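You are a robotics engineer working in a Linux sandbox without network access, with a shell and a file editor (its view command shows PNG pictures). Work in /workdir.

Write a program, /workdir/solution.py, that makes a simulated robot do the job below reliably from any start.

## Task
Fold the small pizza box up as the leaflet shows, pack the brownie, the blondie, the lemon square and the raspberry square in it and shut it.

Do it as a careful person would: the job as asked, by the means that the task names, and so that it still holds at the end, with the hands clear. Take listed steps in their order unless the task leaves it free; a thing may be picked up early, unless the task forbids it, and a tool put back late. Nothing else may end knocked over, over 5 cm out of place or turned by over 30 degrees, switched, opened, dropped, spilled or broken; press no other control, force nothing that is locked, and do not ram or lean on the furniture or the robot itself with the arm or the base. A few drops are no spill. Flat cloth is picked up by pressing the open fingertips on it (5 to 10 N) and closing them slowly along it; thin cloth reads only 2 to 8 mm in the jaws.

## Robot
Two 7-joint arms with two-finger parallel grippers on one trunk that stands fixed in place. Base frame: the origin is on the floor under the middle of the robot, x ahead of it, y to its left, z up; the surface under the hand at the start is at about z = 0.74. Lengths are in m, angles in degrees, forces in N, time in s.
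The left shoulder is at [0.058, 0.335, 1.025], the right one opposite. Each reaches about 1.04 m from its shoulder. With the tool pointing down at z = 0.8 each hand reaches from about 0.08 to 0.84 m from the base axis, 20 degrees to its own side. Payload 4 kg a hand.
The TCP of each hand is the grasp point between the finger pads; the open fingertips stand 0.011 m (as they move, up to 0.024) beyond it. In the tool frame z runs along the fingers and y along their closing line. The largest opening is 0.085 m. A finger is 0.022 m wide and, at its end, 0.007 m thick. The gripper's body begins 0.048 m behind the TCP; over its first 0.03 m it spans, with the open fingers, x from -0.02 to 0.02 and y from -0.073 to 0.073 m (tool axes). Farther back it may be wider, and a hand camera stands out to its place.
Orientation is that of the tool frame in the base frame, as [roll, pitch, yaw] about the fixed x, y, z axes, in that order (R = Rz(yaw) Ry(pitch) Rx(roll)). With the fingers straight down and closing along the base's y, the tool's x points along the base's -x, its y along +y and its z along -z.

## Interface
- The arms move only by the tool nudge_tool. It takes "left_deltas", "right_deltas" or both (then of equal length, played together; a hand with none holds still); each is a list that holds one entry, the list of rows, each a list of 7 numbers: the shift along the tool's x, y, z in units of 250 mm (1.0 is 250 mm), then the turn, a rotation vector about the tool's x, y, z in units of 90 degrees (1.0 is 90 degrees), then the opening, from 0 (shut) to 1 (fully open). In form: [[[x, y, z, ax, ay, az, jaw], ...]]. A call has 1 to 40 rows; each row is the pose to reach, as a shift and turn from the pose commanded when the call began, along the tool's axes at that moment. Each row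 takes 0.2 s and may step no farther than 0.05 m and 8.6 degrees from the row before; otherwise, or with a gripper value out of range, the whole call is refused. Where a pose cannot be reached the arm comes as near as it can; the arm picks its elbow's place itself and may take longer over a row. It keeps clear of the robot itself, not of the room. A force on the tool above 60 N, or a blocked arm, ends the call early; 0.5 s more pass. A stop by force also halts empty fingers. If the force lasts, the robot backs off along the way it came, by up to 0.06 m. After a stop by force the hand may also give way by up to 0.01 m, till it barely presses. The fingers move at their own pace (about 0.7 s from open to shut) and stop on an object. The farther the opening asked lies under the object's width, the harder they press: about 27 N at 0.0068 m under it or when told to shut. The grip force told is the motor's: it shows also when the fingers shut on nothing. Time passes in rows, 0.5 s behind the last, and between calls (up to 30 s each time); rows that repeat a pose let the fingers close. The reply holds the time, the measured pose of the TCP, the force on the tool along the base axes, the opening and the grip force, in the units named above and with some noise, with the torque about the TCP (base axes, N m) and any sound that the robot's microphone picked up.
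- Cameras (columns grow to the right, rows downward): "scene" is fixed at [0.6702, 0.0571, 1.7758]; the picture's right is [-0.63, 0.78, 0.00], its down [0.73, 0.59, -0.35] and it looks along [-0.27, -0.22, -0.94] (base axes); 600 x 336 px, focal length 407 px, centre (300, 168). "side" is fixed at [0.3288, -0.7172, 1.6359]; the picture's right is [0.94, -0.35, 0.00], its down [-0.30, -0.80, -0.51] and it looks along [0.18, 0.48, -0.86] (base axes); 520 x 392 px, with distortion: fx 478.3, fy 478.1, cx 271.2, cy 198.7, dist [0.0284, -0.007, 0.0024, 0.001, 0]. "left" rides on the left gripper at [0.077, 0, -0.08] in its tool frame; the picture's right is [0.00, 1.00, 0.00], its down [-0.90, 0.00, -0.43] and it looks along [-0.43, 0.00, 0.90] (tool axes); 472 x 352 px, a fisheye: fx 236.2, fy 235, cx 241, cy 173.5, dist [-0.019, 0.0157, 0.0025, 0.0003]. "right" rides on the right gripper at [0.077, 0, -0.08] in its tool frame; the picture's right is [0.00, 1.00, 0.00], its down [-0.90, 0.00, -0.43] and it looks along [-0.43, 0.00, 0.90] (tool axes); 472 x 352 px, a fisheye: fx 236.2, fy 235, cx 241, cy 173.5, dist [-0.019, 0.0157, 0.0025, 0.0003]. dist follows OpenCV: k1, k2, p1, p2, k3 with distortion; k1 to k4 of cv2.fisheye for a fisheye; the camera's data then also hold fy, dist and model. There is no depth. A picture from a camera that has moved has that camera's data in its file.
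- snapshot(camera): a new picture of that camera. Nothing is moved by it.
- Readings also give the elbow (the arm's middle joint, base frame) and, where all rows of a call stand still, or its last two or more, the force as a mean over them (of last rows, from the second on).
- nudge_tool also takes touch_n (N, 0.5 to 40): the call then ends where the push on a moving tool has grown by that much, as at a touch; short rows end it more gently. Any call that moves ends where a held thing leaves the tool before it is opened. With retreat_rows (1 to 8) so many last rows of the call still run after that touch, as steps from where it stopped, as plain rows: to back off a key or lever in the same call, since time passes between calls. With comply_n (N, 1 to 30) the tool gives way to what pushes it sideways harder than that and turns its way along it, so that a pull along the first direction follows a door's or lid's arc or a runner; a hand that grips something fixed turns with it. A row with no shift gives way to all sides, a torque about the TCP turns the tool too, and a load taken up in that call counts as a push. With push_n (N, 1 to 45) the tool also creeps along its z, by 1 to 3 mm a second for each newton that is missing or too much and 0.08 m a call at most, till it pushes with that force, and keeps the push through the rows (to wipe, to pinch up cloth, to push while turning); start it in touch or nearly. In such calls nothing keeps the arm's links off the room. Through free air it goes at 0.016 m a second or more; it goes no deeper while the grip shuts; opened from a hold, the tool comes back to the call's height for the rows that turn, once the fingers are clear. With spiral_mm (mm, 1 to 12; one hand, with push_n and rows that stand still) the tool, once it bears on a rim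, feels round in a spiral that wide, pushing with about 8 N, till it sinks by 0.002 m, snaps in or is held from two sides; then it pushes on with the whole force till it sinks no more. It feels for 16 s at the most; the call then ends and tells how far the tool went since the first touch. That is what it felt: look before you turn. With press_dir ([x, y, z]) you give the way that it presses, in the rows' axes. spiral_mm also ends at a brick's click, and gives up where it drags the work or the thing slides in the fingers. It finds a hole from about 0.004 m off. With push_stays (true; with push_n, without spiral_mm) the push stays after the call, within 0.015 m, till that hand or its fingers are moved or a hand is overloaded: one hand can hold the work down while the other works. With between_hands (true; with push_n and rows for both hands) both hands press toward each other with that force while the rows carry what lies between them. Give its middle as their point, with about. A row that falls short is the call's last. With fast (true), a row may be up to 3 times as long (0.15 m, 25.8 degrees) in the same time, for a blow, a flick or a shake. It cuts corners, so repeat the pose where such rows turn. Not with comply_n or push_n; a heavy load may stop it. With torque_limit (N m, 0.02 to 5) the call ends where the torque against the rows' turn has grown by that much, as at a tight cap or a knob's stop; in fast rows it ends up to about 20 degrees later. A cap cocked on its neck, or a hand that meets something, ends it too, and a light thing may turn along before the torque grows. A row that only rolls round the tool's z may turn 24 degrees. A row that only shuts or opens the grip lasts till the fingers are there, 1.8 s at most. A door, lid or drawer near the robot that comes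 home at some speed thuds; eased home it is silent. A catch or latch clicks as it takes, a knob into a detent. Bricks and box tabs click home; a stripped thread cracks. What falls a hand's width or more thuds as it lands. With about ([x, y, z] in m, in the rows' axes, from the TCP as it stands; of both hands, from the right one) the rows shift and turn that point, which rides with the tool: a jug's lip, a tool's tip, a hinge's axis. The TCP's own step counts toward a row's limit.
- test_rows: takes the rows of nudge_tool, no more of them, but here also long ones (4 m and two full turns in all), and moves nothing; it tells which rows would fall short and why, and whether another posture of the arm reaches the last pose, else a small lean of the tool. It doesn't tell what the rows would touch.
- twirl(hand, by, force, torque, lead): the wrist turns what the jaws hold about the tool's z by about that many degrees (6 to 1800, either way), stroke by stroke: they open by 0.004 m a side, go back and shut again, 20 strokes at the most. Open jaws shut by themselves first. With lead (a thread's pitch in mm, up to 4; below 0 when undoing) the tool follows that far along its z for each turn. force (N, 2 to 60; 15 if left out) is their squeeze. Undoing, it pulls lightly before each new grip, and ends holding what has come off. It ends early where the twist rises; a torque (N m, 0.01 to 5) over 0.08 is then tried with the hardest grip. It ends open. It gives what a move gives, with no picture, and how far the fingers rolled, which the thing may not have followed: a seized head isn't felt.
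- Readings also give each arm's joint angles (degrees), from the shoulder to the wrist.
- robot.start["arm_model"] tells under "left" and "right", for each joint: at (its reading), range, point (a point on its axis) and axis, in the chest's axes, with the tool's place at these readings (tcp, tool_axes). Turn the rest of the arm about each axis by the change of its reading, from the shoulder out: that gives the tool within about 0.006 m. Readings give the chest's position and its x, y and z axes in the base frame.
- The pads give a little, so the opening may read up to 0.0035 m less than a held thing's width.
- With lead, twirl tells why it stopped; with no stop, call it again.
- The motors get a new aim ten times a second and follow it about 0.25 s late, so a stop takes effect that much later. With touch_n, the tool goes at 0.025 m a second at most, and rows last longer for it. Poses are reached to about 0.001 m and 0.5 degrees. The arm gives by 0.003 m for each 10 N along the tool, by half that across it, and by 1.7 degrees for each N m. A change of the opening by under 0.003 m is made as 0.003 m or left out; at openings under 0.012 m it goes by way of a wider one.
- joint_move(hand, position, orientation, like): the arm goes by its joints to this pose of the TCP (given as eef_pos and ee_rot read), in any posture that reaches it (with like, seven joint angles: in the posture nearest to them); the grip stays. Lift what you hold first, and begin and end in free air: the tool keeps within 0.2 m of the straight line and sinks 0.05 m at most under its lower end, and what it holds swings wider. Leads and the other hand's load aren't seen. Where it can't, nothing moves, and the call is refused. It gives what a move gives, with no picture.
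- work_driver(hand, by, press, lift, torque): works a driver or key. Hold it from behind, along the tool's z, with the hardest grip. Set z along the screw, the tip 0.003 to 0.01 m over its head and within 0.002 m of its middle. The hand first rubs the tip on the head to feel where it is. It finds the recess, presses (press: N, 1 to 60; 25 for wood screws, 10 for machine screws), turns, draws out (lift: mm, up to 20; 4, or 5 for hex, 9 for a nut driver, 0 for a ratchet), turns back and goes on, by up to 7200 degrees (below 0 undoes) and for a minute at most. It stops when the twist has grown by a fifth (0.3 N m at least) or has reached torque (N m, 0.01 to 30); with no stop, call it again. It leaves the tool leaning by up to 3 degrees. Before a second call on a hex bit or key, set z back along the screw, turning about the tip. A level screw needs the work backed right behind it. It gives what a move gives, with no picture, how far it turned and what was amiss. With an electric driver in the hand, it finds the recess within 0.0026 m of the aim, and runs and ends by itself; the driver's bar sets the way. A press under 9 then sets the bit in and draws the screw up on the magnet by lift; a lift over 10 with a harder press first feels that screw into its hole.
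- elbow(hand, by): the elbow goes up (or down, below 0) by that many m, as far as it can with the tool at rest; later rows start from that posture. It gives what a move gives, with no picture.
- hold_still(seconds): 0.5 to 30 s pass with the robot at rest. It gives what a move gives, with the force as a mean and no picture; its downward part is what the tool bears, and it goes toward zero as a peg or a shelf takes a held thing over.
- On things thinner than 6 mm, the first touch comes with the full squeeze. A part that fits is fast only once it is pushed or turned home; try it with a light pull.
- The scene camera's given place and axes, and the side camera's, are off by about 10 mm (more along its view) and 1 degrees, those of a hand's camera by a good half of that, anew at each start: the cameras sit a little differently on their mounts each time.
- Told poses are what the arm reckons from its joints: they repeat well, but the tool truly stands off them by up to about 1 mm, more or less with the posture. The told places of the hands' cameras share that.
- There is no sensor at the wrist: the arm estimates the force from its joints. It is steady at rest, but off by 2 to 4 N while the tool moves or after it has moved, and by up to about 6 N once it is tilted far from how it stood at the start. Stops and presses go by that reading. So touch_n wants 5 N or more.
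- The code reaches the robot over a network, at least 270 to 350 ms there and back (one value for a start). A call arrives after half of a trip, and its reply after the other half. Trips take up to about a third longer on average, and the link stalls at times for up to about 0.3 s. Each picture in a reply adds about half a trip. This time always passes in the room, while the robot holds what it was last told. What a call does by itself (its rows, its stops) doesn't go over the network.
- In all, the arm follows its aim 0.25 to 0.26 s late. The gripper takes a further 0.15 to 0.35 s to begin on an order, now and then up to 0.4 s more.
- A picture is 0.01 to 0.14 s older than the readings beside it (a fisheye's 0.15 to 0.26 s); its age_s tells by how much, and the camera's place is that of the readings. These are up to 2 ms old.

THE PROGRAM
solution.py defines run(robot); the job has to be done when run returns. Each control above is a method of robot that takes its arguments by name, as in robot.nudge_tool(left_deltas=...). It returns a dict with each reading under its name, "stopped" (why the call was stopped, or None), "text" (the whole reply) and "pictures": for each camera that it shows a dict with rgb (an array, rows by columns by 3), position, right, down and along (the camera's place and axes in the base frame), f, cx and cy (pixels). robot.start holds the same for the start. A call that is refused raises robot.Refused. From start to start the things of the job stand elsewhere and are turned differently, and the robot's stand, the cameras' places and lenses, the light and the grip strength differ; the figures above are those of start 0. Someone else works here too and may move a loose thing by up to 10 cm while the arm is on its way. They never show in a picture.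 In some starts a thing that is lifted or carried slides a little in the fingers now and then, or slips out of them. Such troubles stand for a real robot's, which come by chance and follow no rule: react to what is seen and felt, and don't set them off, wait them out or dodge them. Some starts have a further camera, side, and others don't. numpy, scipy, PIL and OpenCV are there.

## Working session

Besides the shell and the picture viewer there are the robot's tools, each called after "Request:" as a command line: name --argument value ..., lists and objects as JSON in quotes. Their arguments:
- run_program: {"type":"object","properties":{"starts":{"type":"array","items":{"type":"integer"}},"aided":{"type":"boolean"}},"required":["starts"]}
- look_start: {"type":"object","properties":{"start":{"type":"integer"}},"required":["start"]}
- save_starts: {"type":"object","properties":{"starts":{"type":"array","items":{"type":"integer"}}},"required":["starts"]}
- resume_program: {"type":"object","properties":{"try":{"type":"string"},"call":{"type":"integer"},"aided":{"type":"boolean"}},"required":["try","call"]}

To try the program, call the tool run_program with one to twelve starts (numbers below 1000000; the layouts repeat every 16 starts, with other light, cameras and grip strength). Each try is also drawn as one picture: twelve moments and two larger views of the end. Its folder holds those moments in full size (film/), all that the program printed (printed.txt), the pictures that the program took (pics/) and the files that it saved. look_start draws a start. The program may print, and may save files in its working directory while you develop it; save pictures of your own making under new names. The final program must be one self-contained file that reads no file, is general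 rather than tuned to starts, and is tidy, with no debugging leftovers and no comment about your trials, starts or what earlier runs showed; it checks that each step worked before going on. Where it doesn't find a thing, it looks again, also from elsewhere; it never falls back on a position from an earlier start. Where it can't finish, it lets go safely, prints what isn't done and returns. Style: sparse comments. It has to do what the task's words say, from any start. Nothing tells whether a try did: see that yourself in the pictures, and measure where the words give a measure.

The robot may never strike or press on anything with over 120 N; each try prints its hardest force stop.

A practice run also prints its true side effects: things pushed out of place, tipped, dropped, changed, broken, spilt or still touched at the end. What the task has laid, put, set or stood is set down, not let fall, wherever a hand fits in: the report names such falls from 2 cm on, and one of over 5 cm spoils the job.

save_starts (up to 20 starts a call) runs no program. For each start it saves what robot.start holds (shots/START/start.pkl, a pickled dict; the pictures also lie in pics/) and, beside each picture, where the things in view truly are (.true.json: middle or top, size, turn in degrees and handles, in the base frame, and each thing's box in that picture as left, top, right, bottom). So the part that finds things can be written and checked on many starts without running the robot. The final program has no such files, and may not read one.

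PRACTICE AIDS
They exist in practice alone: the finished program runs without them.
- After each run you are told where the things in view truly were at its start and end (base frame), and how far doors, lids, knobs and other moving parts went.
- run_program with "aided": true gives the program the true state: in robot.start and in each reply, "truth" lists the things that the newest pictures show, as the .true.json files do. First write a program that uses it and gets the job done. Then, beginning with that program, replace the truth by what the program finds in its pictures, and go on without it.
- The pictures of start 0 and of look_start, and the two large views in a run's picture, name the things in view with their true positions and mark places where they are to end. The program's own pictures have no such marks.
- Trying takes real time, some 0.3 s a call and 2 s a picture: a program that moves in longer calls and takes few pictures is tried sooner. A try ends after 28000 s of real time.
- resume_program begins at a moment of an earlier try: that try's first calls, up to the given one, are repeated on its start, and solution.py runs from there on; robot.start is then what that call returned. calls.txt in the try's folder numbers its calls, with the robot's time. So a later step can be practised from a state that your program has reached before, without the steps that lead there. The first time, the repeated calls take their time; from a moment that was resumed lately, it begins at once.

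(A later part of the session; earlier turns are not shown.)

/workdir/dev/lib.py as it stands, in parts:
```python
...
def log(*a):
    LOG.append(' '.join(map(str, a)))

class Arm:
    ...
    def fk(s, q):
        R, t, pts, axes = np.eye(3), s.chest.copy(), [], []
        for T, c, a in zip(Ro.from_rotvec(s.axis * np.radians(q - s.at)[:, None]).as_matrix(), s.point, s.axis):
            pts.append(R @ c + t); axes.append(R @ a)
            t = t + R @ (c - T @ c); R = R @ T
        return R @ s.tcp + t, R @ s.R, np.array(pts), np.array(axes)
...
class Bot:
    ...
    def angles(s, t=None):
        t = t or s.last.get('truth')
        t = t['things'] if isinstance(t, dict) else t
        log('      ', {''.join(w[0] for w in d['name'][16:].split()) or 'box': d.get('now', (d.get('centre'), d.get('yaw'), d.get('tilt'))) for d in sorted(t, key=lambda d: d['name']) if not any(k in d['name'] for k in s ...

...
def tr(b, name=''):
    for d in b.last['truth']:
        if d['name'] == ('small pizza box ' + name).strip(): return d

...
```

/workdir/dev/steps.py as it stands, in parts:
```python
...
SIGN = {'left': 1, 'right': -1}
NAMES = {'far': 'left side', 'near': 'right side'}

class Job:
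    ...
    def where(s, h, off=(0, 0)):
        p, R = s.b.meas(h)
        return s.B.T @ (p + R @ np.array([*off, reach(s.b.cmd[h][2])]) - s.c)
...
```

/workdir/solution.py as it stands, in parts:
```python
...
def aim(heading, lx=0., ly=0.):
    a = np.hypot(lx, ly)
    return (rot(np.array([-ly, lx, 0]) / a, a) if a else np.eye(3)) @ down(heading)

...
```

View /workdir/pics/a.png

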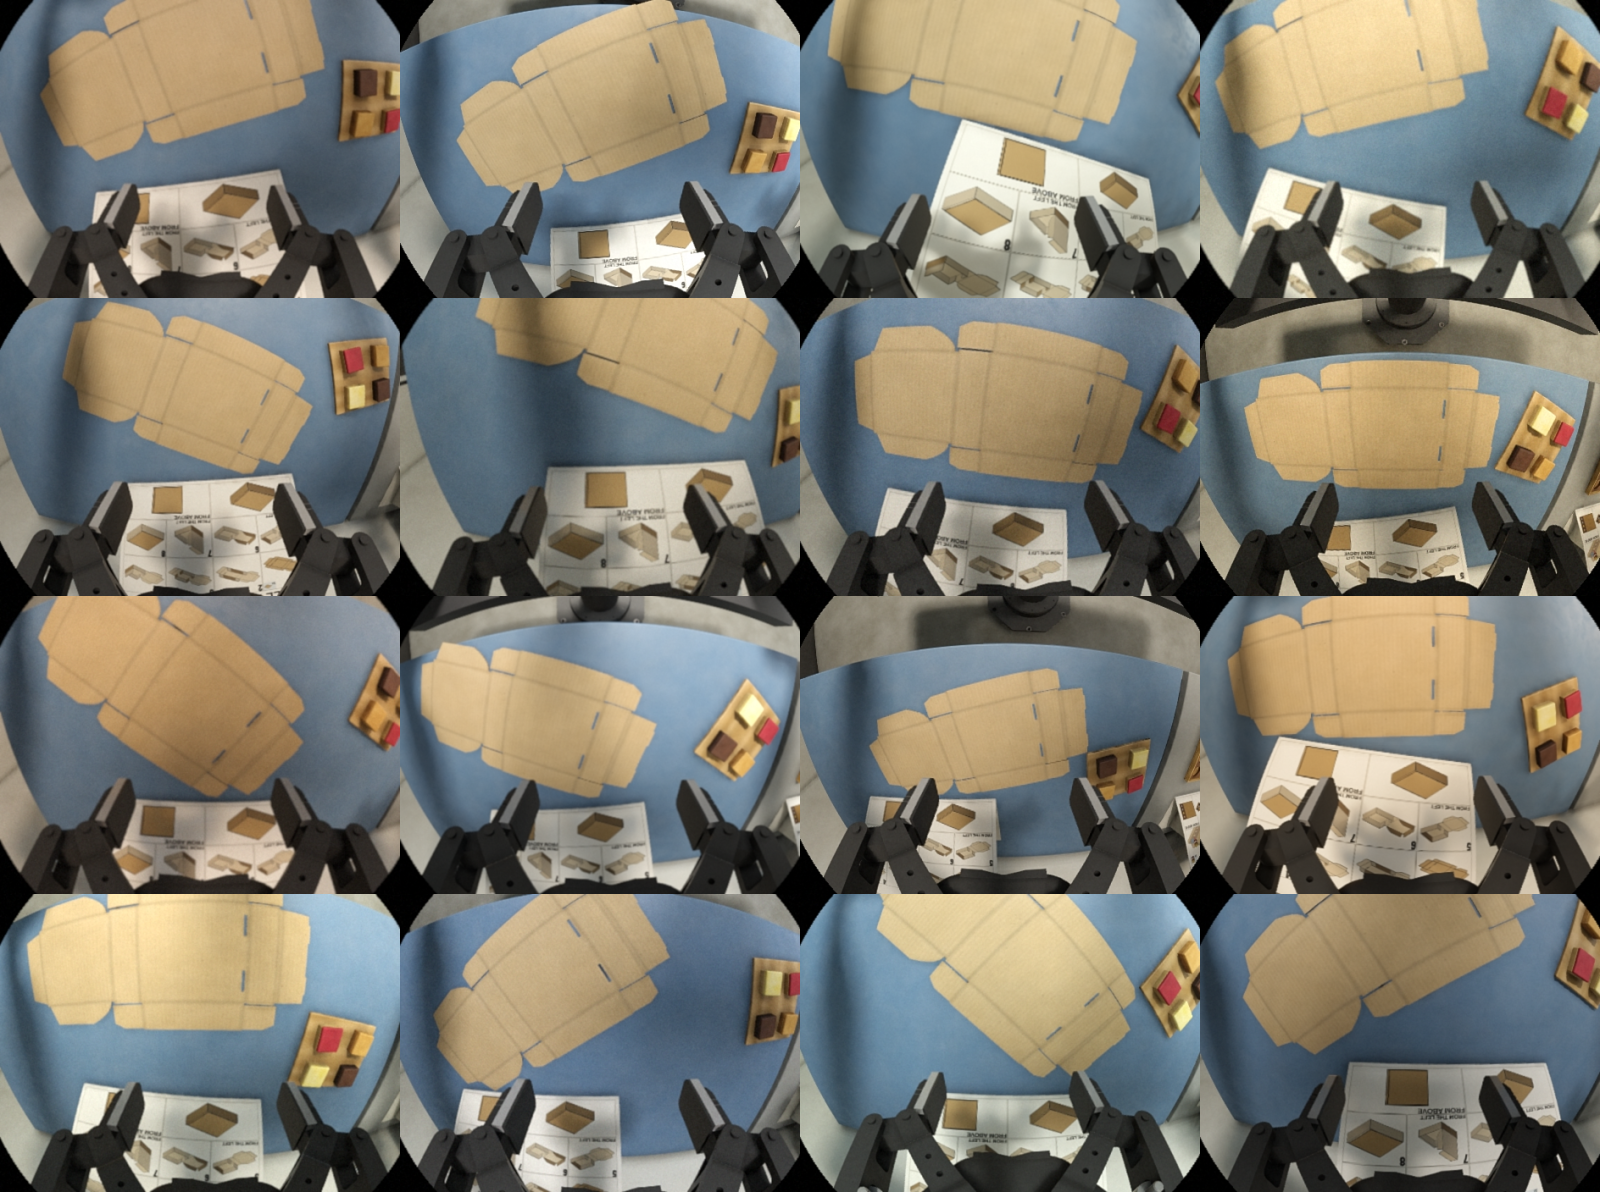

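```bash
mkdir -p /workdir/src; cd /workdir; cat > src/a_model.py <<'E'
"""Fold a small pizza box from its flat blank, pack four cakes in it and shut it."""
from itertools import product

import cv2
import numpy as np
from scipy.ndimage import map_coordinates
from scipy.spatial.transform import Rotation

X, Y, Z = np.eye(3)
HANDS = ('left', 'right')
TABLE = 0.74

# Box frame: origin under the middle of the base, y toward the front wall, z up.
CARD = 0.003
SIDE, EAR, WALL, RISE, RIM = 0.0864, 0.088, 0.0915, 0.051, 0.0069
WING, FLAP = 0.0825, 0.3155
SIDE_LENGTH, INNER_LENGTH, WING_LENGTH, FLAP_LENGTH = 0.05, 0.0476, 0.0395, 0.0425
SIDES = {1: 'far side', -1: 'near side'}
WINGS = {1: 'far wing', -1: 'near wing'}
EARS = {(1, 1): 'far front ear', (1, -1): 'far back ear', (-1, 1): 'near front ear', (-1, -1): 'near back ear'}


class Unfinished(Exception):
    pass


def cosd(a):
    return np.cos(np.radians(a))


def sind(a):
    return np.sin(np.radians(a))


def rot(axis, degrees):
    return Rotation.from_rotvec(np.asarray(axis, float) * np.radians(degrees)).as_matrix()


def wrap(angle, period=360):
    return (angle + period / 2) % period - period / 2


class Panel:
    """A piece of the blank, with points along its outline; it rises about its crease."""

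    def __init__(self, parent, crease, out, corners):
        self.parent = parent
        self.crease = np.r_[crease, CARD / 2]
        self.axis = np.cross(np.r_[out, 0.0], Z)
        corners = np.c_[corners, np.full(len(corners), CARD / 2)]
        points, tangents, plain = [], [], []
        for a, b in zip(corners, np.roll(corners, -1, axis=0)):
            length = np.linalg.norm(b - a)
            count = max(1, round(length / 0.006))
            for k in range(count):
                points.append(a + (b - a) * k / count)
                tangents.append((b - a) / length)
                plain.append(k > 0)
        self.points, self.tangents, self.plain = np.array(points), np.array(tangents), np.array(plain)


def make_panels():
    def band(y0, y1, half0, half1=None):
        half1 = half1 or half0
        return [(-half0, y0), (half0, y0), (half1, y1), (-half1, y1)]

    top, inner = WALL + RISE, WALL + RISE + RIM
    panels = {
        'base': Panel(None, (0, 0), (0, 1), band(-WALL, WALL, SIDE)),
        'front wall': Panel('base', (0, WALL), (0, 1), band(WALL, top, SIDE)),
        'wall top': Panel('front wall', (0, top), (0, 1), band(top, inner, 0.083)),
        'inner wall': Panel('wall top', (0, inner), (0, 1), band(inner, inner + INNER_LENGTH, 0.083)),
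        'back wall': Panel('base', (0, -WALL), (0, -1), band(-WALL, -top, SIDE)),
        'lid': Panel('back wall', (0, -top), (0, -1), band(-top, -FLAP, WING)),
        'flap': Panel('lid', (0, -FLAP), (0, -1), band(-FLAP, -FLAP - FLAP_LENGTH, 0.0775, 0.065))}
    for s in (1, -1):
        edge = SIDE + SIDE_LENGTH
        panels[SIDES[s]] = Panel('base', (s * SIDE, 0), (s, 0),
                                 [(s * SIDE, -EAR), (s * edge, -EAR), (s * edge, EAR), (s * SIDE, EAR)])
        wing = [(WING, -0.147), (0.108, -0.165), (0.122, -0.205), (0.122, -0.27), (WING, -0.31)]
        panels[WINGS[s]] = Panel('lid', (s * WING, 0), (s, 0), np.array(wing) * (s, 1))
        for t in (1, -1):
            ear = [(0.0885, EAR), (0.135, EAR), (0.135, 0.13), (0.12, 0.146), (0.0885, 0.146)]
            panels[EARS[s, t]] = Panel(SIDES[s], (0, t * EAR), (0, t), np.array(ear) * (s, t))
    return panels


PANELS = make_panels()


def arrange(state):
    """Turn and shift of every panel in the base frame, for the box's place and crease angles."""
    frames = {None: (rot(Z, state['yaw']), np.array([state['x'], state['y'], TABLE]))}
    for name, panel in PANELS.items():
        turn, shift = frames[panel.parent]
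        if state.get(name):
            bend = rot(panel.axis, state[name])
            turn, shift = turn @ bend, shift + turn @ (panel.crease - bend @ panel.crease)
        frames[name] = turn, shift
    return frames


def outlines(state):
    """Outline points on both faces of all panels, and the outlines' directions."""
    frames = arrange(state)
    faces, tangents = [], []
    for name, panel in PANELS.items():
        turn, shift = frames[name]
        middle = panel.points @ turn.T + shift
        faces.append([middle - turn[:, 2] * CARD / 2, middle + turn[:, 2] * CARD / 2])
        tangents.append(panel.tangents @ turn.T)
    return np.concatenate(faces, axis=1), np.concatenate(tangents)


OWNER = np.concatenate([[name] * len(panel.points) for name, panel in PANELS.items()])
PLAIN = np.concatenate([panel.plain for panel in PANELS.values()])
CUTS = np.cumsum([len(panel.points) for panel in PANELS.values()])[:-1]


E
cat > src/b_view.py <<'E'
class View:
    """One picture with its camera. `mount` corrects the told camera: shift in m, turn in degrees."""

    def __init__(self, picture, name, mount):
        self.picture, self.name, self.mount = picture, name, mount
        self.rgb = np.asarray(picture['rgb'], np.float32)
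        self.axes = np.array([picture[k] for k in ('right', 'down', 'along')], float)
        smooth = cv2.GaussianBlur(self.rgb, (0, 0), 0.7) + 6
        self.warmth = np.log(smooth[..., 0] / smooth[..., 2])
        lit = self.warmth[smooth.max(axis=2) > 50]
        cold, warm = np.percentile(lit, [6, 94])
        self.cold, self.warm = np.clip(cold, -0.7, -0.25), np.clip(warm, 0.35, 0.8)
        self.level = (self.warmth - self.cold) / (self.warm - self.cold)
        self.table = self.level < 0.27
        self.card = self.level > 0.73

    def camera(self, mount=None):
        mount = self.mount if mount is None else mount
        axes = Rotation.from_rotvec(np.radians(mount[3:])).as_matrix() @ self.axes
        return np.array(self.picture['position']) + mount[:3] @ self.axes, axes

    def project(self, points, mount=None):
        lens = self.picture
        position, axes = self.camera(mount)
        x, y, z = np.moveaxis((points - position) @ axes.T, -1, 0)
        r = np.maximum(np.hypot(x, y), 1e-9)
        if lens.get('model') == 'fisheye':
            angle = np.arctan2(r, z)
            inside = np.minimum(angle, 1.3)
            scale = angle * np.polyval([*lens['dist'][::-1], 1], inside ** 2) / r
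        else:
            scale = 1 / np.maximum(z, 1e-3)
        return np.stack([lens['cx'] - 0.5 + lens['f'] * x * scale,
                         lens['cy'] - 0.5 + lens.get('fy', lens['f']) * y * scale], axis=-1)

    def sample(self, image, pixels, outside=np.nan):
        return map_coordinates(image.astype(np.float32), [pixels[..., 1], pixels[..., 0]], order=1, cval=outside)

    def silhouette(self, pixels):
        mask = np.zeros(self.level.shape, np.uint8)
        for panel in np.split(np.round(pixels * 16).astype(np.int32), CUTS, axis=1):
            for ring in (*panel, np.concatenate([panel[0], panel[1][::-1]])):
                cv2.fillPoly(mask, [ring], 1, shift=4)
        return mask

    def match(self, state, span):
        """Pairs the outline's points that should show against the table with edges in the picture."""
        faces, tangents = outlines(state)
        pixels = self.project(faces)
        mask = self.silhouette(pixels)
        along = self.project(faces[0] + tangents * 1e-3) - pixels[0]
        normal = along[:, ::-1] * (1, -1) / (np.linalg.norm(along, axis=1)[:, None] + 1e-9)
        index, normal = np.tile(np.arange(len(normal)), 2), np.concatenate([normal, -normal])
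        face = (((pixels[1] - pixels[0])[index] * normal).sum(axis=1) > 0).astype(int)
        spot = pixels[face, index]
        free = PLAIN[index]
        for step in (2, 5):
            free = free & (self.sample(mask, spot + normal * step, 1) < 0.1)
        index, face, spot, normal = index[free], face[free], spot[free], normal[free]

        steps = np.arange(-span - 3, span + 3.1, 0.5)
        profile = self.sample(self.level, spot[:, None] + normal[:, None] * steps[:, None])
        before, after = profile[:, 6:-7], profile[:, 7:-6]
        crossing = (before >= 0.5) & (after < 0.5) & (profile[:, :-13] > 0.68) & (profile[:, 13:] < 0.3)
        distance = np.where(crossing, np.abs(steps[6:-7]), np.inf)
        best = distance.argmin(axis=1)
        rows = np.nonzero(crossing.any(axis=1))[0]
        high, low = before[rows, best[rows]], after[rows, best[rows]]
        offset = steps[6:-7][best[rows]] + 0.5 * (high - 0.5) / (high - low)
        return face[rows], index[rows], normal[rows], spot[rows] + normal[rows] * offset[:, None]

    def agreement(self, state):
        """Card pixels under the model less table pixels under it."""
        mask = self.silhouette(self.project(outlines(state)[0])) > 0
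        return int(self.card[mask].sum()) - int(self.table[mask].sum())


def fit(views, state, free, spans=(12, 8, 5, 3, 3), mounts=()):
    """Moves the model onto the edges. `free` maps the state's keys that may change to their uncertainty.

    Returns the new state, the remaining uncertainties and the share of edges that lie on the model.
    """
    keys = list(free)
    spread = np.array([free[k] for k in keys] + [0.006, 0.006, 0.006, 0.7, 0.7, 0.7] * len(mounts))
    shared = {v.name: v.mount for v in views}
    origin = np.concatenate([[state.get(k, 0.0) for k in keys]] + [shared[name] for name in mounts])

    def unpack(change):
        values = origin + change * spread
        return {**state, **dict(zip(keys, values))}, dict(zip(mounts, values[len(keys):].reshape(-1, 6)))

    def errors(change):
        trial, moved = unpack(change)
        faces = outlines(trial)[0]
        return np.concatenate([((v.project(faces[face, index], moved.get(v.name)) - target) * normal).sum(axis=1)
                               for v, (face, index, normal, target) in zip(views, matches)])

    change = np.zeros(len(origin))
    for span in spans:
        matches = [v.match(unpack(change)[0], span) for v in views]
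        error = errors(change)
        slope = np.stack([(errors(change + step) - error) / 1e-3 for step in np.eye(len(change)) * 1e-3], axis=1)
        step = np.zeros_like(change)
        for _ in range(6):
            rest = error + slope @ step
            weight = 0.25 / (1 + (rest / (span / 4)) ** 2)
            normal_matrix = slope.T @ (slope * weight[:, None]) + np.eye(len(change))
            step = np.linalg.solve(normal_matrix, -slope.T @ (weight * error) - change)
        change += step
        for name, mount in unpack(change)[1].items():
            shared[name][:] = mount
    unsure = np.sqrt(np.diag(np.linalg.inv(normal_matrix))) * spread
    return unpack(change)[0], dict(zip(keys, unsure)), (np.abs(rest) < 1.2).sum() / max(len(rest), 40)


E
cat > dev/vt.py <<'E'
import pickle,glob,json,time
exec(open('/workdir/src/a_model.py').read()); exec(open('/workdir/src/b_view.py').read())
np.set_printoptions(suppress=True, precision=4, linewidth=200)
TN={'left side':'far side','right side':'near side','left lid wing':'far wing','right lid wing':'near wing','lid flap':'flap','left front ear':'far front ear','left back ear':'far back ear','right front ear':'near front ear','right back ear':'near back ear'}
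def tstate(truth):
    s={}
    for d in truth:
        n=d['name']
        if n=='small pizza box': s.update(x=d['centre'][0],y=d['centre'][1],yaw=wrap(d['yaw']+180))
        elif n.startswith('small pizza box') and 'now' in d: s[TN.get(n[16:],n[16:])]=d['now']
    return s
def draw(v,state,sc=2,span=4,text=''):
    im=cv2.resize(v.rgb.astype(np.uint8),None,fx=sc,fy=sc,interpolation=cv2.INTER_CUBIC).copy()
    px=v.project(outlines(state)[0])
    for p in np.split(px,CUTS,axis=1): cv2.polylines(im,[np.round(((p[1]+.5)*sc-.5)*16).astype(np.int32)],True,(255,0,255),1,cv2.LINE_AA,4)
    for t in v.match(state,span)[3]: cv2.circle(im,tuple(np.round(((t+.5)*sc-.5)*16).astype(int)),24,(0,255,0),-1,cv2.LINE_AA,4)
    cv2.putText(im,text,(4,16),0,0.55,(255,255,0),2)
    return im
def sheet(ims,nc,name='a'):
    while len(ims)%nc: ims.append(ims[0]*0)
    cv2.imwrite(f'/workdir/pics/{name}.png',np.vstack([np.hstack(ims[i:i+nc]) for i in range(0,len(ims),nc)])[...,::-1])
POSE={'x':.02,'y':.02,'yaw':5}
E
cat > t.py <<'E'
exec(open('dev/vt.py').read())
P=pickle.load(open('runs/002_start0/pics.pkl','rb'))[8:]
s0=pickle.load(open('shots/0/start.pkl','rb'))
m=np.zeros(6)
V=[View(p,'right',m) for p in P+[s0['pictures']['right']]]
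st=dict(x=.404,y=-.208,yaw=18)
t=time.time()
st,u,q=fit(V,st,POSE,spans=(16,12,8,5,3,3,3),mounts=('right',)); print(st,u,q,m,time.time()-t)
print([(round(float(v.cold),2),round(float(v.warm),2)) for v in V])
res=.0004
xs=np.arange(-.37,.21,res); ys=np.arange(.15,-.15,-res); A,B=np.meshgrid(xs,ys)
R=rot(Z,st['yaw']); W=np.stack([B,A,np.full_like(A,.003)],-1)@R.T+[st['x'],st['y'],TABLE]
acc=0;ws=0
for v in V[:6]:
    px=v.project(W); pos=v.camera()[0]; d=np.linalg.norm((W-pos)[...,:2],axis=-1)
    w=np.exp(-(d/.03)**2)+1e-30; w=w*(px[...,1]<215)*(px[...,1]>2)+1e-60
    acc=acc+cv2.remap(v.rgb,px[...,0].astype(np.float32),px[...,1].astype(np.float32),cv2.INTER_CUBIC)*w[...,None]; ws=ws+w
im=np.clip(acc/ws[...,None],0,255).astype(np.uint8).copy(); np.save('pics/ortho.npy',im)
for p in PANELS.values(): cv2.polylines(im,[np.round(np.c_[(p.points[:,1]+.37)/res,(.15-p.points[:,0])/res]*16).astype(np.int32)],True,(255,0,255),1,cv2.LINE_AA,4)
cv2.imwrite('pics/a.png',im[...,::-1])
E
python3 t.py
```

```text
{'x': np.float64(0.4038396602047513), 'y': np.float64(-0.21266410302541494), 'yaw': np.float64(18.37935247142244)} {'x': np.float64(0.001655660912888746), 'y': np.float64(0.0015952305629118044), 'yaw': np.float64(0.06056453422296284)} 0.8108720271800679 [-0.0029 -0.0035 -0.0061  0.308   0.5733  0.2216] 0.13493776321411133
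[(-0.25, 0.52), (-0.28, 0.53), (-0.28, 0.54), (-0.29, 0.56), (-0.32, 0.51), (-0.31, 0.51), (-0.3, 0.5), (-0.3, 0.55)]
```

View /workdir/pics/a.png

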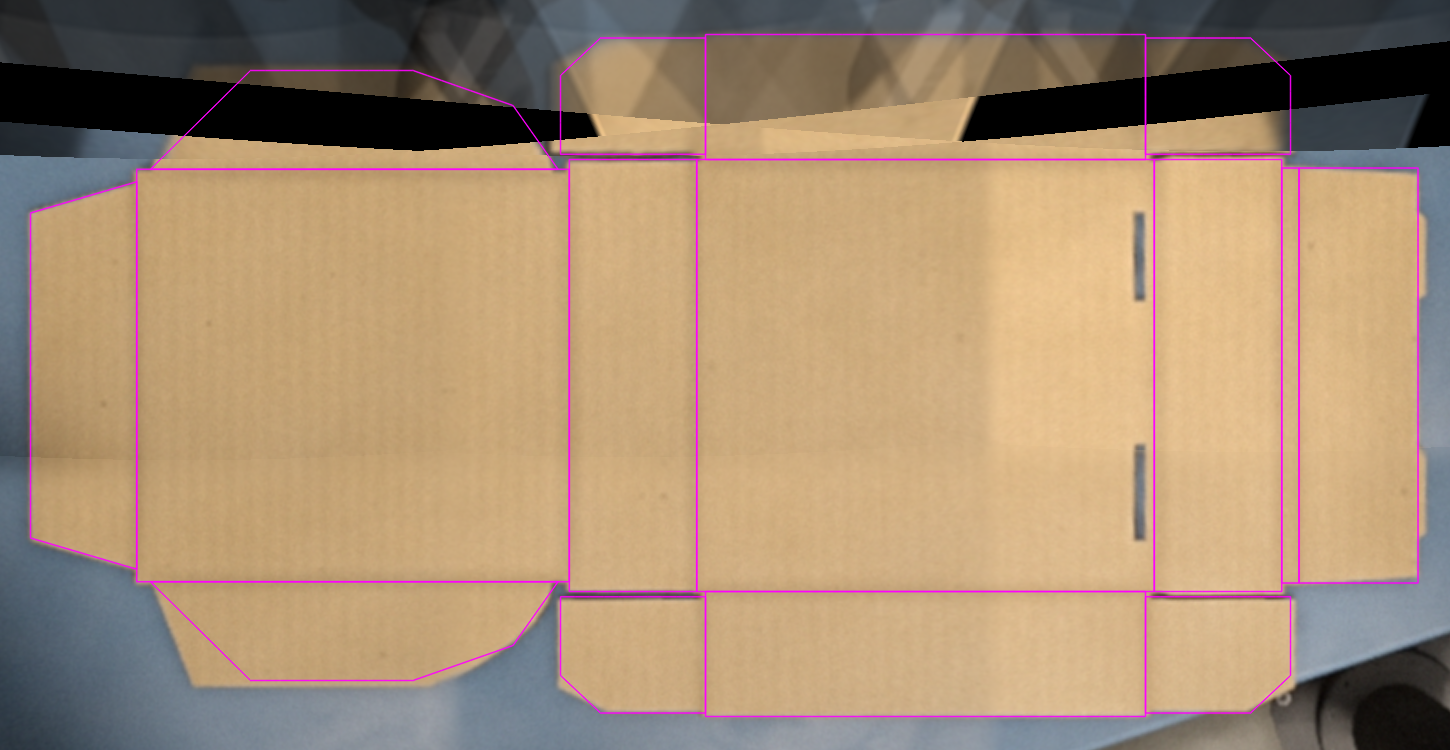

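```bash
cd /workdir; cat runs/*/log.txt | grep -E '^\s+(>|!!)' | sed -E 's/[0-9.]+/N/g' | sort | uniq -c | sort -rn | cut -c1-330 | head -30; tail -5 runs/033_start0/printed.txt
```

```text
      8    !! N right hand out of reach, approached as far as the arm can: row N (row N: joint N at its end (N is at the shoulder); short by N m and N degrees)
      7       > right hand out of reach, approached as far as the arm can: row N (row N: joint N at its end (N is at the shoulder); short by N m and N degrees)
      4       > stopped in row N (left hand): the held thing left the tool; the commanded pose is now the measured one
      1       > stops so far: N, the hardest at N N
      1       > stopped in row N (right hand): the held thing left the tool; the commanded pose is now the measured one
      1       > stopped in row N (left hand): the force on the tool passed its limit at N N (the readings are from after the stop); the commanded pose is now the measured one
      1       > left hand out of reach, approached as far as the arm can: row N (row N: joint N, N at its end (N is at the shoulder); short by N m and N degrees)
      1       > left hand out of reach, approached as far as the arm can: row N (row N: joint N at its end (N is at the shoulder); short by N m and N degrees)
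      1       > heard: click, click
```

```bash
cd /workdir; cat > t.py <<'E'
import re,glob,pickle,numpy as np
exec(open('dev/lib.py').read())
from scipy.optimize import nnls
s=pickle.load(open('shots/0/start.pkl','rb'))
A={h:Arm(s,h) for h in HANDS}
D=[]
for f in sorted(glob.glob('runs/*/log.txt')):
    L=open(f).read().split('\n')
    for a,b in zip(L,L[1:]):
        if b.strip().startswith('q ['):
            qs=[np.array(x.split(),float) for x in re.findall(r'\[([^\]]*)\]',b)]
            for m in re.finditer(r'\| (l|r) \[([^\]]*)\] e\[([^\]]*)\] F\[([^\]]*)\]',a):
                h='left' if m[1]=='l' else 'right'; e=np.array(m[3].split(),float); F=np.array(m[4].split(),float)
                if np.linalg.norm(e)>5 and len(qs)==2: D.append((f[5:8],h,qs[h=='right'],e,F))
rows=[];rhs=[]
for f,h,q,e,F in D:
    p,R,pts,ax=A[h].fk(q); tipp=p+R[:,2]*.024
    J=np.cross(ax,p-pts).T; Jt=np.cross(ax,tipp-pts).T
    M=J*(Jt.T@F)[None,:]; rows.append(M); rhs.append(e/1000)
c,_=nnls(np.vstack(rows),np.concatenate(rhs)); print(1/np.maximum(c,1e-9))
G=np.array([[1,1,1,1,0,0,0],[0,0,0,0,1,1,1]]).T
c2,_=nnls(np.vstack(rows)@G,np.concatenate(rhs)); print(1/c2)
for d,M in zip(D,rows): print(d[0],d[1][0],d[2].astype(int),d[3],d[4],(M@c*1000).round(1),(M@G@c2*1000).round(1))
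E
python3 t.py
```

```text
[3.2124e+03 5.5503e+02 1.2724e+03 1.0000e+09 1.0000e+09 1.0297e+03 1.4952e-05]
[693.49   891.5671]
017 r [-20  50 -29 105  -4  40 -28] [-1.1 -0.  19.1] [-9.  -2.  46.1] [ 0.3  6.  12.1] [0.8 4.8 8.9]
017 l [  56   47   -4  104    7    2 -109] [ 0.9 -1.6 17.1] [-6.  10.8 28.9] [ 3.5 -6.  15.4] [ 3.2 -6.2 13.1]
017 r [-33  49 -44 124  30  19 -27] [ 0.2 -0.9 15.7] [-6.9 -5.3 42.2] [0.9 1.1 5.6] [2.4 1.8 5.2]
018 r [-43  52 -48 123  30  23 -20] [ 0.1 -0.5 13.7] [-7.  -3.5 40.3] [-0.2  1.2  4.9] [1.4 2.3 4.8]
020 r [-19  50 -28 105  -5  40 -28] [ 0.8 -0.4 15.2] [-6.7 -3.9 37.8] [0.9 4.  9.8] [1.4 2.6 7.2]
020 l [  53   47   -6  101    9    6 -110] [ 3.  -1.4 18. ] [ 0.6  8.1 28.7] [ 6.2 -5.9 17.9] [ 9.6 -6.8 16.7]
020 r [-42  52 -47 124  30  22 -21] [-0.2 -0.9 13.8] [-4.9 -3.5 37.1] [0.3 1.  4.5] [2.  1.9 4.4]
026 l [ 44  73 -35  51  21  34  27] [ 3.  -3.  23.1] [-1.8  8.9 22.1] [ 4.2 -6.  21.7] [ 6.9 -6.5 20.6]
027 l [ 44  74 -36  49  19  30  30] [ 2.1 -3.  29.1] [-6.5 10.9 30.8] [ 4.  -9.1 32.8] [  4.2 -11.3  31.3]
027 l [ 18  62 -40  92  22  12  38] [ 0.   0.1 23.3] [-8.  13.  38.4] [ 4.5 -6.4 19.4] [ 3.3 -8.8 19.1]
028 l [ 18  58 -37  93  21  18  37] [ 1.2 -0.5 20.4] [-4.9 12.7 36.1] [ 5.5 -4.8 17.1] [ 6.5 -6.  16.3]
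029 r [-22  40  -5 115 -22  32 -54] [ 0.4 -0.4 13.7] [-6.4  0.4 32.3] [4.4 0.7 7.4] [2.6 0.8 5.8]
033 l [ 44  75 -36  49  20  31  28] [ 3.  -3.9 29.1] [-3.5 11.5 28.7] [ 5.3 -8.2 29.6] [ 8.  -9.1 28.2]
033 r [-22  39  -5 115 -21  31 -54] [-0.2 -0.7 13.7] [-7.2  0.  34.2] [4.6 0.3 8. ] [3.  0.3 6.4]
```

```bash
cd /workdir; cat >> t.py <<'E'
print('----')
rows=[];rhs=[]
for f,h,q,e,F in D:
    p,R,pts,ax=A[h].fk(q); tipp=p+R[:,2]*.024
    J=np.cross(ax,p-pts).T; Jt=np.cross(ax,tipp-pts).T
    M=J*(Jt.T@F)[None,:]; z=R[:,2]
    rows.append(M@G); rhs.append(e/1000-.0003*z*(z@F)-.00015*(F-z*(z@F)))
c,_=nnls(np.vstack(rows),np.concatenate(rhs)); print(1/np.maximum(c,1e-9))
for d,M,r in zip(D,rows,rhs): print(d[0],d[1][0],d[3],d[4],((M@c-r)*1000).round(1))
E
python3 t.py | sed -n '/----/,$p'
```

```text
----
[1028.2546  761.4763]
017 r [-1.1 -0.  19.1] [-9.  -2.  46.1] [ 0.4  0.8 -0.4]
017 l [ 0.9 -1.6 17.1] [-6.  10.8 28.9] [-0.5  0.9  0.3]
017 r [ 0.2 -0.9 15.7] [-6.9 -5.3 42.2] [ 0.3 -1.  -0.1]
018 r [ 0.1 -0.5 13.7] [-7.  -3.5 40.3] [-0.3 -0.8  0.8]
020 r [ 0.8 -0.4 15.2] [-6.7 -3.9 37.8] [-0.7 -0.3  0.2]
020 l [ 3.  -1.4 18. ] [ 0.6  8.1 28.7] [ 2.9 -0.5  1.6]
020 r [-0.2 -0.9 13.8] [-4.9 -3.5 37.1] [ 0.8 -0.5 -0.4]
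026 l [ 3.  -3.  23.1] [-1.8  8.9 22.1] [ 1.4  1.7 -2.8]
027 l [ 2.1 -3.  29.1] [-6.5 10.9 30.8] [-0.3 -0.4  0.5]
027 l [ 0.   0.1 23.3] [-8.  13.  38.4] [ 1.2 -0.9  0.1]
028 l [ 1.2 -0.5 20.4] [-4.9 12.7 36.1] [2.5 1.  1. ]
029 r [ 0.4 -0.4 13.7] [-6.4  0.4 32.3] [-0.1  0.2 -0.3]
033 l [ 3.  -3.9 29.1] [-3.5 11.5 28.7] [ 1.9  1.9 -2. ]
033 r [-0.2 -0.7 13.7] [-7.2  0.  34.2] [0.6 0.  0.7]
```

```bash
cd /workdir
cat > src/c_hands.py <<'E'
Pose = namedtuple('Pose', 'position turn opening')


def fingertip(opening):
    """How far the fingers' ends stand beyond the TCP."""
    return np.sqrt(0.0575 ** 2 - (opening / 2 - 0.0057) ** 2) - 0.033


def pointing(heading, lean=(0, 0)):
    """Tool pointing down with its camera toward `heading`, the wrist leaning toward x and y by `lean`."""
    return rot((-lean[1], lean[0], 0), 1) @ rot(Z, heading) @ np.diag([1.0, -1.0, -1.0])


def tip_at(point, turn, opening=0.0, offset=(0, 0)):
    """Pose that brings a point in the plane of the fingers' ends (tool x, y) to `point`."""
    return Pose(np.asarray(point, float) - turn @ (*offset, fingertip(opening)), turn, opening)


def shifted(pose, shift):
    return pose._replace(position=pose.position + shift)


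class Arm:
    def __init__(self, start, hand):
        model = start['arm_model'][hand]
        self.at, self.points, self.axes = (np.array(model[k], float) for k in ('at', 'point', 'axis'))
        self.axes /= np.linalg.norm(self.axes, axis=1)[:, None]
        self.chest, self.tcp = np.array(start['chest position']), np.array(model['tcp'])
        self.turn = Rotation.from_matrix(np.array(model['tool_axes']).T).as_matrix()

    def forward(self, joints):
        """TCP, tool axes and the Jacobian (shift rows, then turn rows)."""
        turn, shift, points, axes = np.eye(3), self.chest, [], []
        for axis, point, angle in zip(self.axes, self.points, joints - self.at):
            points.append(turn @ point + shift)
            axes.append(turn @ axis)
            bend = rot(axis, angle)
            turn, shift = turn @ bend, shift + turn @ (point - bend @ point)
        tcp = turn @ self.tcp + shift
        return tcp, turn @ self.turn, np.vstack([np.cross(axes, tcp - points).T, np.transpose(axes)])

    def elbow_up(self, position, turn):
        """Joint angles for a pose, with the elbow up and the third joint near -25 degrees."""
        joints = np.array([0.0, 20, -25, 90, 0, 70, 0])
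        for i in range(60):
            tcp, axes, jacobian = self.forward(joints)
            error = np.r_[position - tcp, 0.3 * Rotation.from_matrix(turn @ axes.T).as_rotvec()]
            jacobian[3:] *= 0.3
            inverse = jacobian.T @ np.linalg.inv(jacobian @ jacobian.T + 1e-4 * np.eye(6))
            step = inverse @ error
            if i < 40:
                step += (np.eye(7) - inverse @ jacobian)[:, 2] * np.radians(-25 - joints[2]) * 0.3
            joints += np.degrees(step / max(1, np.abs(step).max() / 0.3))
        return joints


class Hands:
    """Plays paths of base-frame poses. `aim` is what a hand is to hold, `told` what the robot holds for it."""

    def __init__(self, robot):
        self.robot, self.reply = robot, robot.start
        self.arms = {hand: Arm(robot.start, hand) for hand in HANDS}
        self.aim = {hand: Pose(*self.measured(hand), 0.085) for hand in HANDS}
        self.told = dict(self.aim)
        self.clicks = 0

    def call(self, name, **arguments):
        reply = getattr(self.robot, name)(**arguments)
        if 'left_eef_pos' in reply:
            self.reply = reply
        self.clicks += sum(line.count('click') for line in reply['text'].splitlines() if 'heard' in line)
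        return reply

    def wait(self, seconds):
        self.call('hold_still', seconds=seconds)

    def measured(self, hand):
        turn = Rotation.from_euler('xyz', self.reply[hand + '_ee_rot'], degrees=True).as_matrix()
        return np.array(self.reply[hand + '_eef_pos']), turn

    def settle(self, hand):
        """Takes the measured pose as the commanded one; only for a hand that bears no load."""
        self.aim[hand] = self.told[hand] = Pose(*self.measured(hand), self.aim[hand].opening)

    def give(self, hand):
        """Metres that the tool yields per newton, as a matrix."""
        _, axes, jacobian = self.arms[hand].forward(np.array(self.reply[hand + '_joint angles']))
        return 1.5e-4 * (np.eye(3) + np.outer(axes[:, 2], axes[:, 2])) + 1e-3 * jacobian[:3] @ jacobian[:3].T

    def load(self, hand):
        """Force on the tool, from how far it has yielded."""
        return np.linalg.solve(self.give(hand), self.measured(hand)[0] - self.aim[hand].position)

    def rows(self, paths, step, turn):
        rows = {hand: [] for hand in HANDS}
        last = dict(self.aim)
        for i in range(max(map(len, paths.values()))):
            goal = {**last, **{hand: path[min(i, len(path) - 1)] for hand, path in paths.items()}}
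            spin = {hand: Rotation.from_matrix(last[hand].turn.T @ goal[hand].turn).as_rotvec(degrees=True)
                    for hand in HANDS}
            shift = {hand: goal[hand].position - last[hand].position for hand in HANDS}
            count = 1 + int(max(max(np.linalg.norm(shift[hand]) / step, np.linalg.norm(spin[hand]) / turn)
                                for hand in HANDS) - 1e-6)
            for hand, k in product(HANDS, np.arange(1, count + 1) / count):
                rows[hand].append(Pose(last[hand].position + shift[hand] * k,
                                       last[hand].turn @ rot(spin[hand], k), goal[hand].opening))
            last = goal
        return rows

    def deltas(self, hand, rows):
        position, turn, _ = self.told[hand]
        return [[np.r_[turn.T @ (row.position - position) / 0.25,
                       Rotation.from_matrix(turn.T @ row.turn).as_rotvec(degrees=True) / 90,
                       np.clip(row.opening / 0.085, 0, 1)].tolist() for row in rows]]

    def move(self, left=None, right=None, step=0.04, turn=8, rest=0, **options):
        """Goes through the poses of both hands in step. Returns False if a touch ended the move."""
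        paths = {hand: [path] if isinstance(path, Pose) else path for hand, path in zip(HANDS, (left, right)) if path}
        rows = {hand: path + path[-1:] * rest for hand, path in self.rows(paths, step, turn).items()}
        while rows['left']:
            batch = {hand: rows[hand][:40] for hand in HANDS if hand in paths or self.told[hand] is not self.aim[hand]}
            count = min(next((i for i, row in enumerate(path) if np.trace(self.told[hand].turn.T @ row.turn) < -0.9),
                             len(path)) for hand, path in batch.items())
            reply = self.call('nudge_tool', **options,
                              **{hand + '_deltas': self.deltas(hand, path[:count]) for hand, path in batch.items()})
            stop = re.search(r'stopped in row (\d+)', reply['text'])
            count = min(count, int(stop[1])) if stop else count
            for hand, path in batch.items():
                self.aim[hand] = self.told[hand] = path[count - 1]
            rows = {hand: path[count:] for hand, path in rows.items()}
            for hand in HANDS:
                if reply['stopped'] or hand + ' hand out of reach' in reply['text']:
                    self.told[hand] = Pose(*self.measured(hand), self.aim[hand].opening)
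            if reply['stopped'] and 'left the tool' not in reply['text']:
                for hand in HANDS:
                    self.settle(hand)
                if 'touch_n' in options:
                    return False
                raise Setback('the arm was stopped')
        return True

    def go(self, hand, path, **options):
        return self.move(**{hand: path}, **options)

    def route(self, hand, goal, height):
        """Up to `height` over the table, across, and down; the wrist turns the way its last joint allows."""
        start = self.aim[hand]
        first, last = (pose._replace(position=np.r_[pose.position[:2], max(pose.position[2], TABLE + height + 0.024)])
                       for pose in (start, goal))
        middle = -50 if hand == 'left' else 20
        a, b = (middle + wrap(np.degrees(np.arctan2(pose.turn[1, 0], pose.turn[0, 0])) - middle)
                for pose in (start, goal))
        halfway = Pose((first.position + last.position) / 2, pointing((a + b) / 2), goal.opening)
        if abs(a - b) < 150:
            halfway = halfway._replace(turn=Rotation.from_matrix([start.turn, goal.turn]).mean().as_matrix())
        return [first, halfway, last, goal]

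    def travel(self, left=None, right=None, height=0.11):
        goals = {hand: goal for hand, goal in zip(HANDS, (left, right)) if goal}
        self.move(**{hand: self.route(hand, goal, height) for hand, goal in goals.items()}, rest=1)
        for hand in goals:
            self.settle(hand)

    def ready(self):
        """Brings both arms, high over the table, into a posture from which all the work can be reached."""
        homes = {hand: Pose(np.array([0.40, 0.28 * s, TABLE + 0.36]), self.aim[hand].turn, 0.085)
                 for hand, s in zip(HANDS, (1, -1))}
        self.travel(**homes, height=0.33)
        for hand, heading in zip(HANDS, (90, -90)):
            position = homes[hand].position
            like = self.arms[hand].elbow_up(position, pointing(heading))
            self.call('joint_move', hand=hand, position=position.tolist(), orientation=[180, 0, heading],
                      like=like.tolist())
            self.settle(hand)


E
python3 - <<'E'
import re
s=open('/workdir/src/a_model.py').read()
s=s.replace("from itertools import product\n","import re\nfrom collections import namedtuple\nfrom itertools import product\n")
s=s.replace("class Unfinished(Exception):\n    pass\n","class Setback(Exception):\n    \"\"\"A step did not work out and has to be tried again.\"\"\"\n")
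s=s.replace("wing = [(WING, -0.147), (0.108, -0.165), (0.122, -0.205), (0.122, -0.27), (WING, -0.31)]","wing = [(WING, -0.1475), (0.1, -0.158), (0.115, -0.177), (0.1243, -0.199), (0.1243, -0.2935), (WING, -0.31)]")
s=s.replace("(0.135, 0.13), (0.12, 0.146), (0.0885, 0.146)]","(0.135, 0.131), (0.1245, 0.147), (0.0885, 0.147)]")
s=s.replace("INNER_LENGTH, 0.083)),","INNER_LENGTH, 0.083, 0.081)),")
open('/workdir/src/a_model.py','w').write(s)
E
cat > dev/e30.py <<'E'
def run(robot):
    import pickle
    H=Hands(robot); P=[]; L=[]
    def snap(h,tag):
        r=H.call('snapshot',camera=h); p=dict(r['pictures'][h]); p.update(cam=h,tag=tag,truth=r.get('truth')); P.append(p); return r
    try:
        H.ready(); L.append(str((H.reply['time'],H.reply['left_joint angles'],H.reply['right_joint angles'])))
        hi=lambda x,y,z,hd: Pose(np.array([x,y,TABLE+z]),pointing(hd),.085)
        r=snap('right','home'); snap('left','home')
        H.travel(right=hi(.42,-.2,.36,-90)); r=snap('right','hi-90')
        T={d['name']:d for d in r['truth']}; b=T['small pizza box']; c=np.r_[b['centre'][:2],TABLE]; B=rot(Z,b['yaw']+180)
        mid=c+B@[0,-.08,0]
        H.travel(right=hi(mid[0]-.07,mid[1],.18,0)); snap('right','lo0')
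        H.travel(right=hi(.42,-.4,.36,90)); snap('right','hi90')
        H.travel(right=hi(.40,-.45,.3,-90),left=hi(.42,-.1,.36,90)); snap('left','hi90')
        H.travel(left=hi(mid[0]-.07,mid[1]+.05,.18,0)); snap('left','lo0')
        H.travel(left=hi(.45,.2,.3,-90)); r=snap('left','hi-90')
        cs=[d['centre'] for d in r['truth'] if d['name'] in ('brownie','blondie','lemon square','raspberry square')]
        m=np.mean(cs,0); H.travel(left=hi(m[0],m[1]+.06,.16,-90)); snap('left','board')
        H.travel(left=hi(cs[0][0],cs[0][1],.09,-90)); snap('left','cake')
        L.append(str(H.reply['time']))
    finally:
        open('log.txt','w').write('\n'.join(L)+'\n'); pickle.dump(P,open('pics.pkl','wb'))
E
cat src/a_model.py src/b_view.py src/c_hands.py dev/e30.py > solution.py; python3 -c "import solution"
```

```text
(no output)
```

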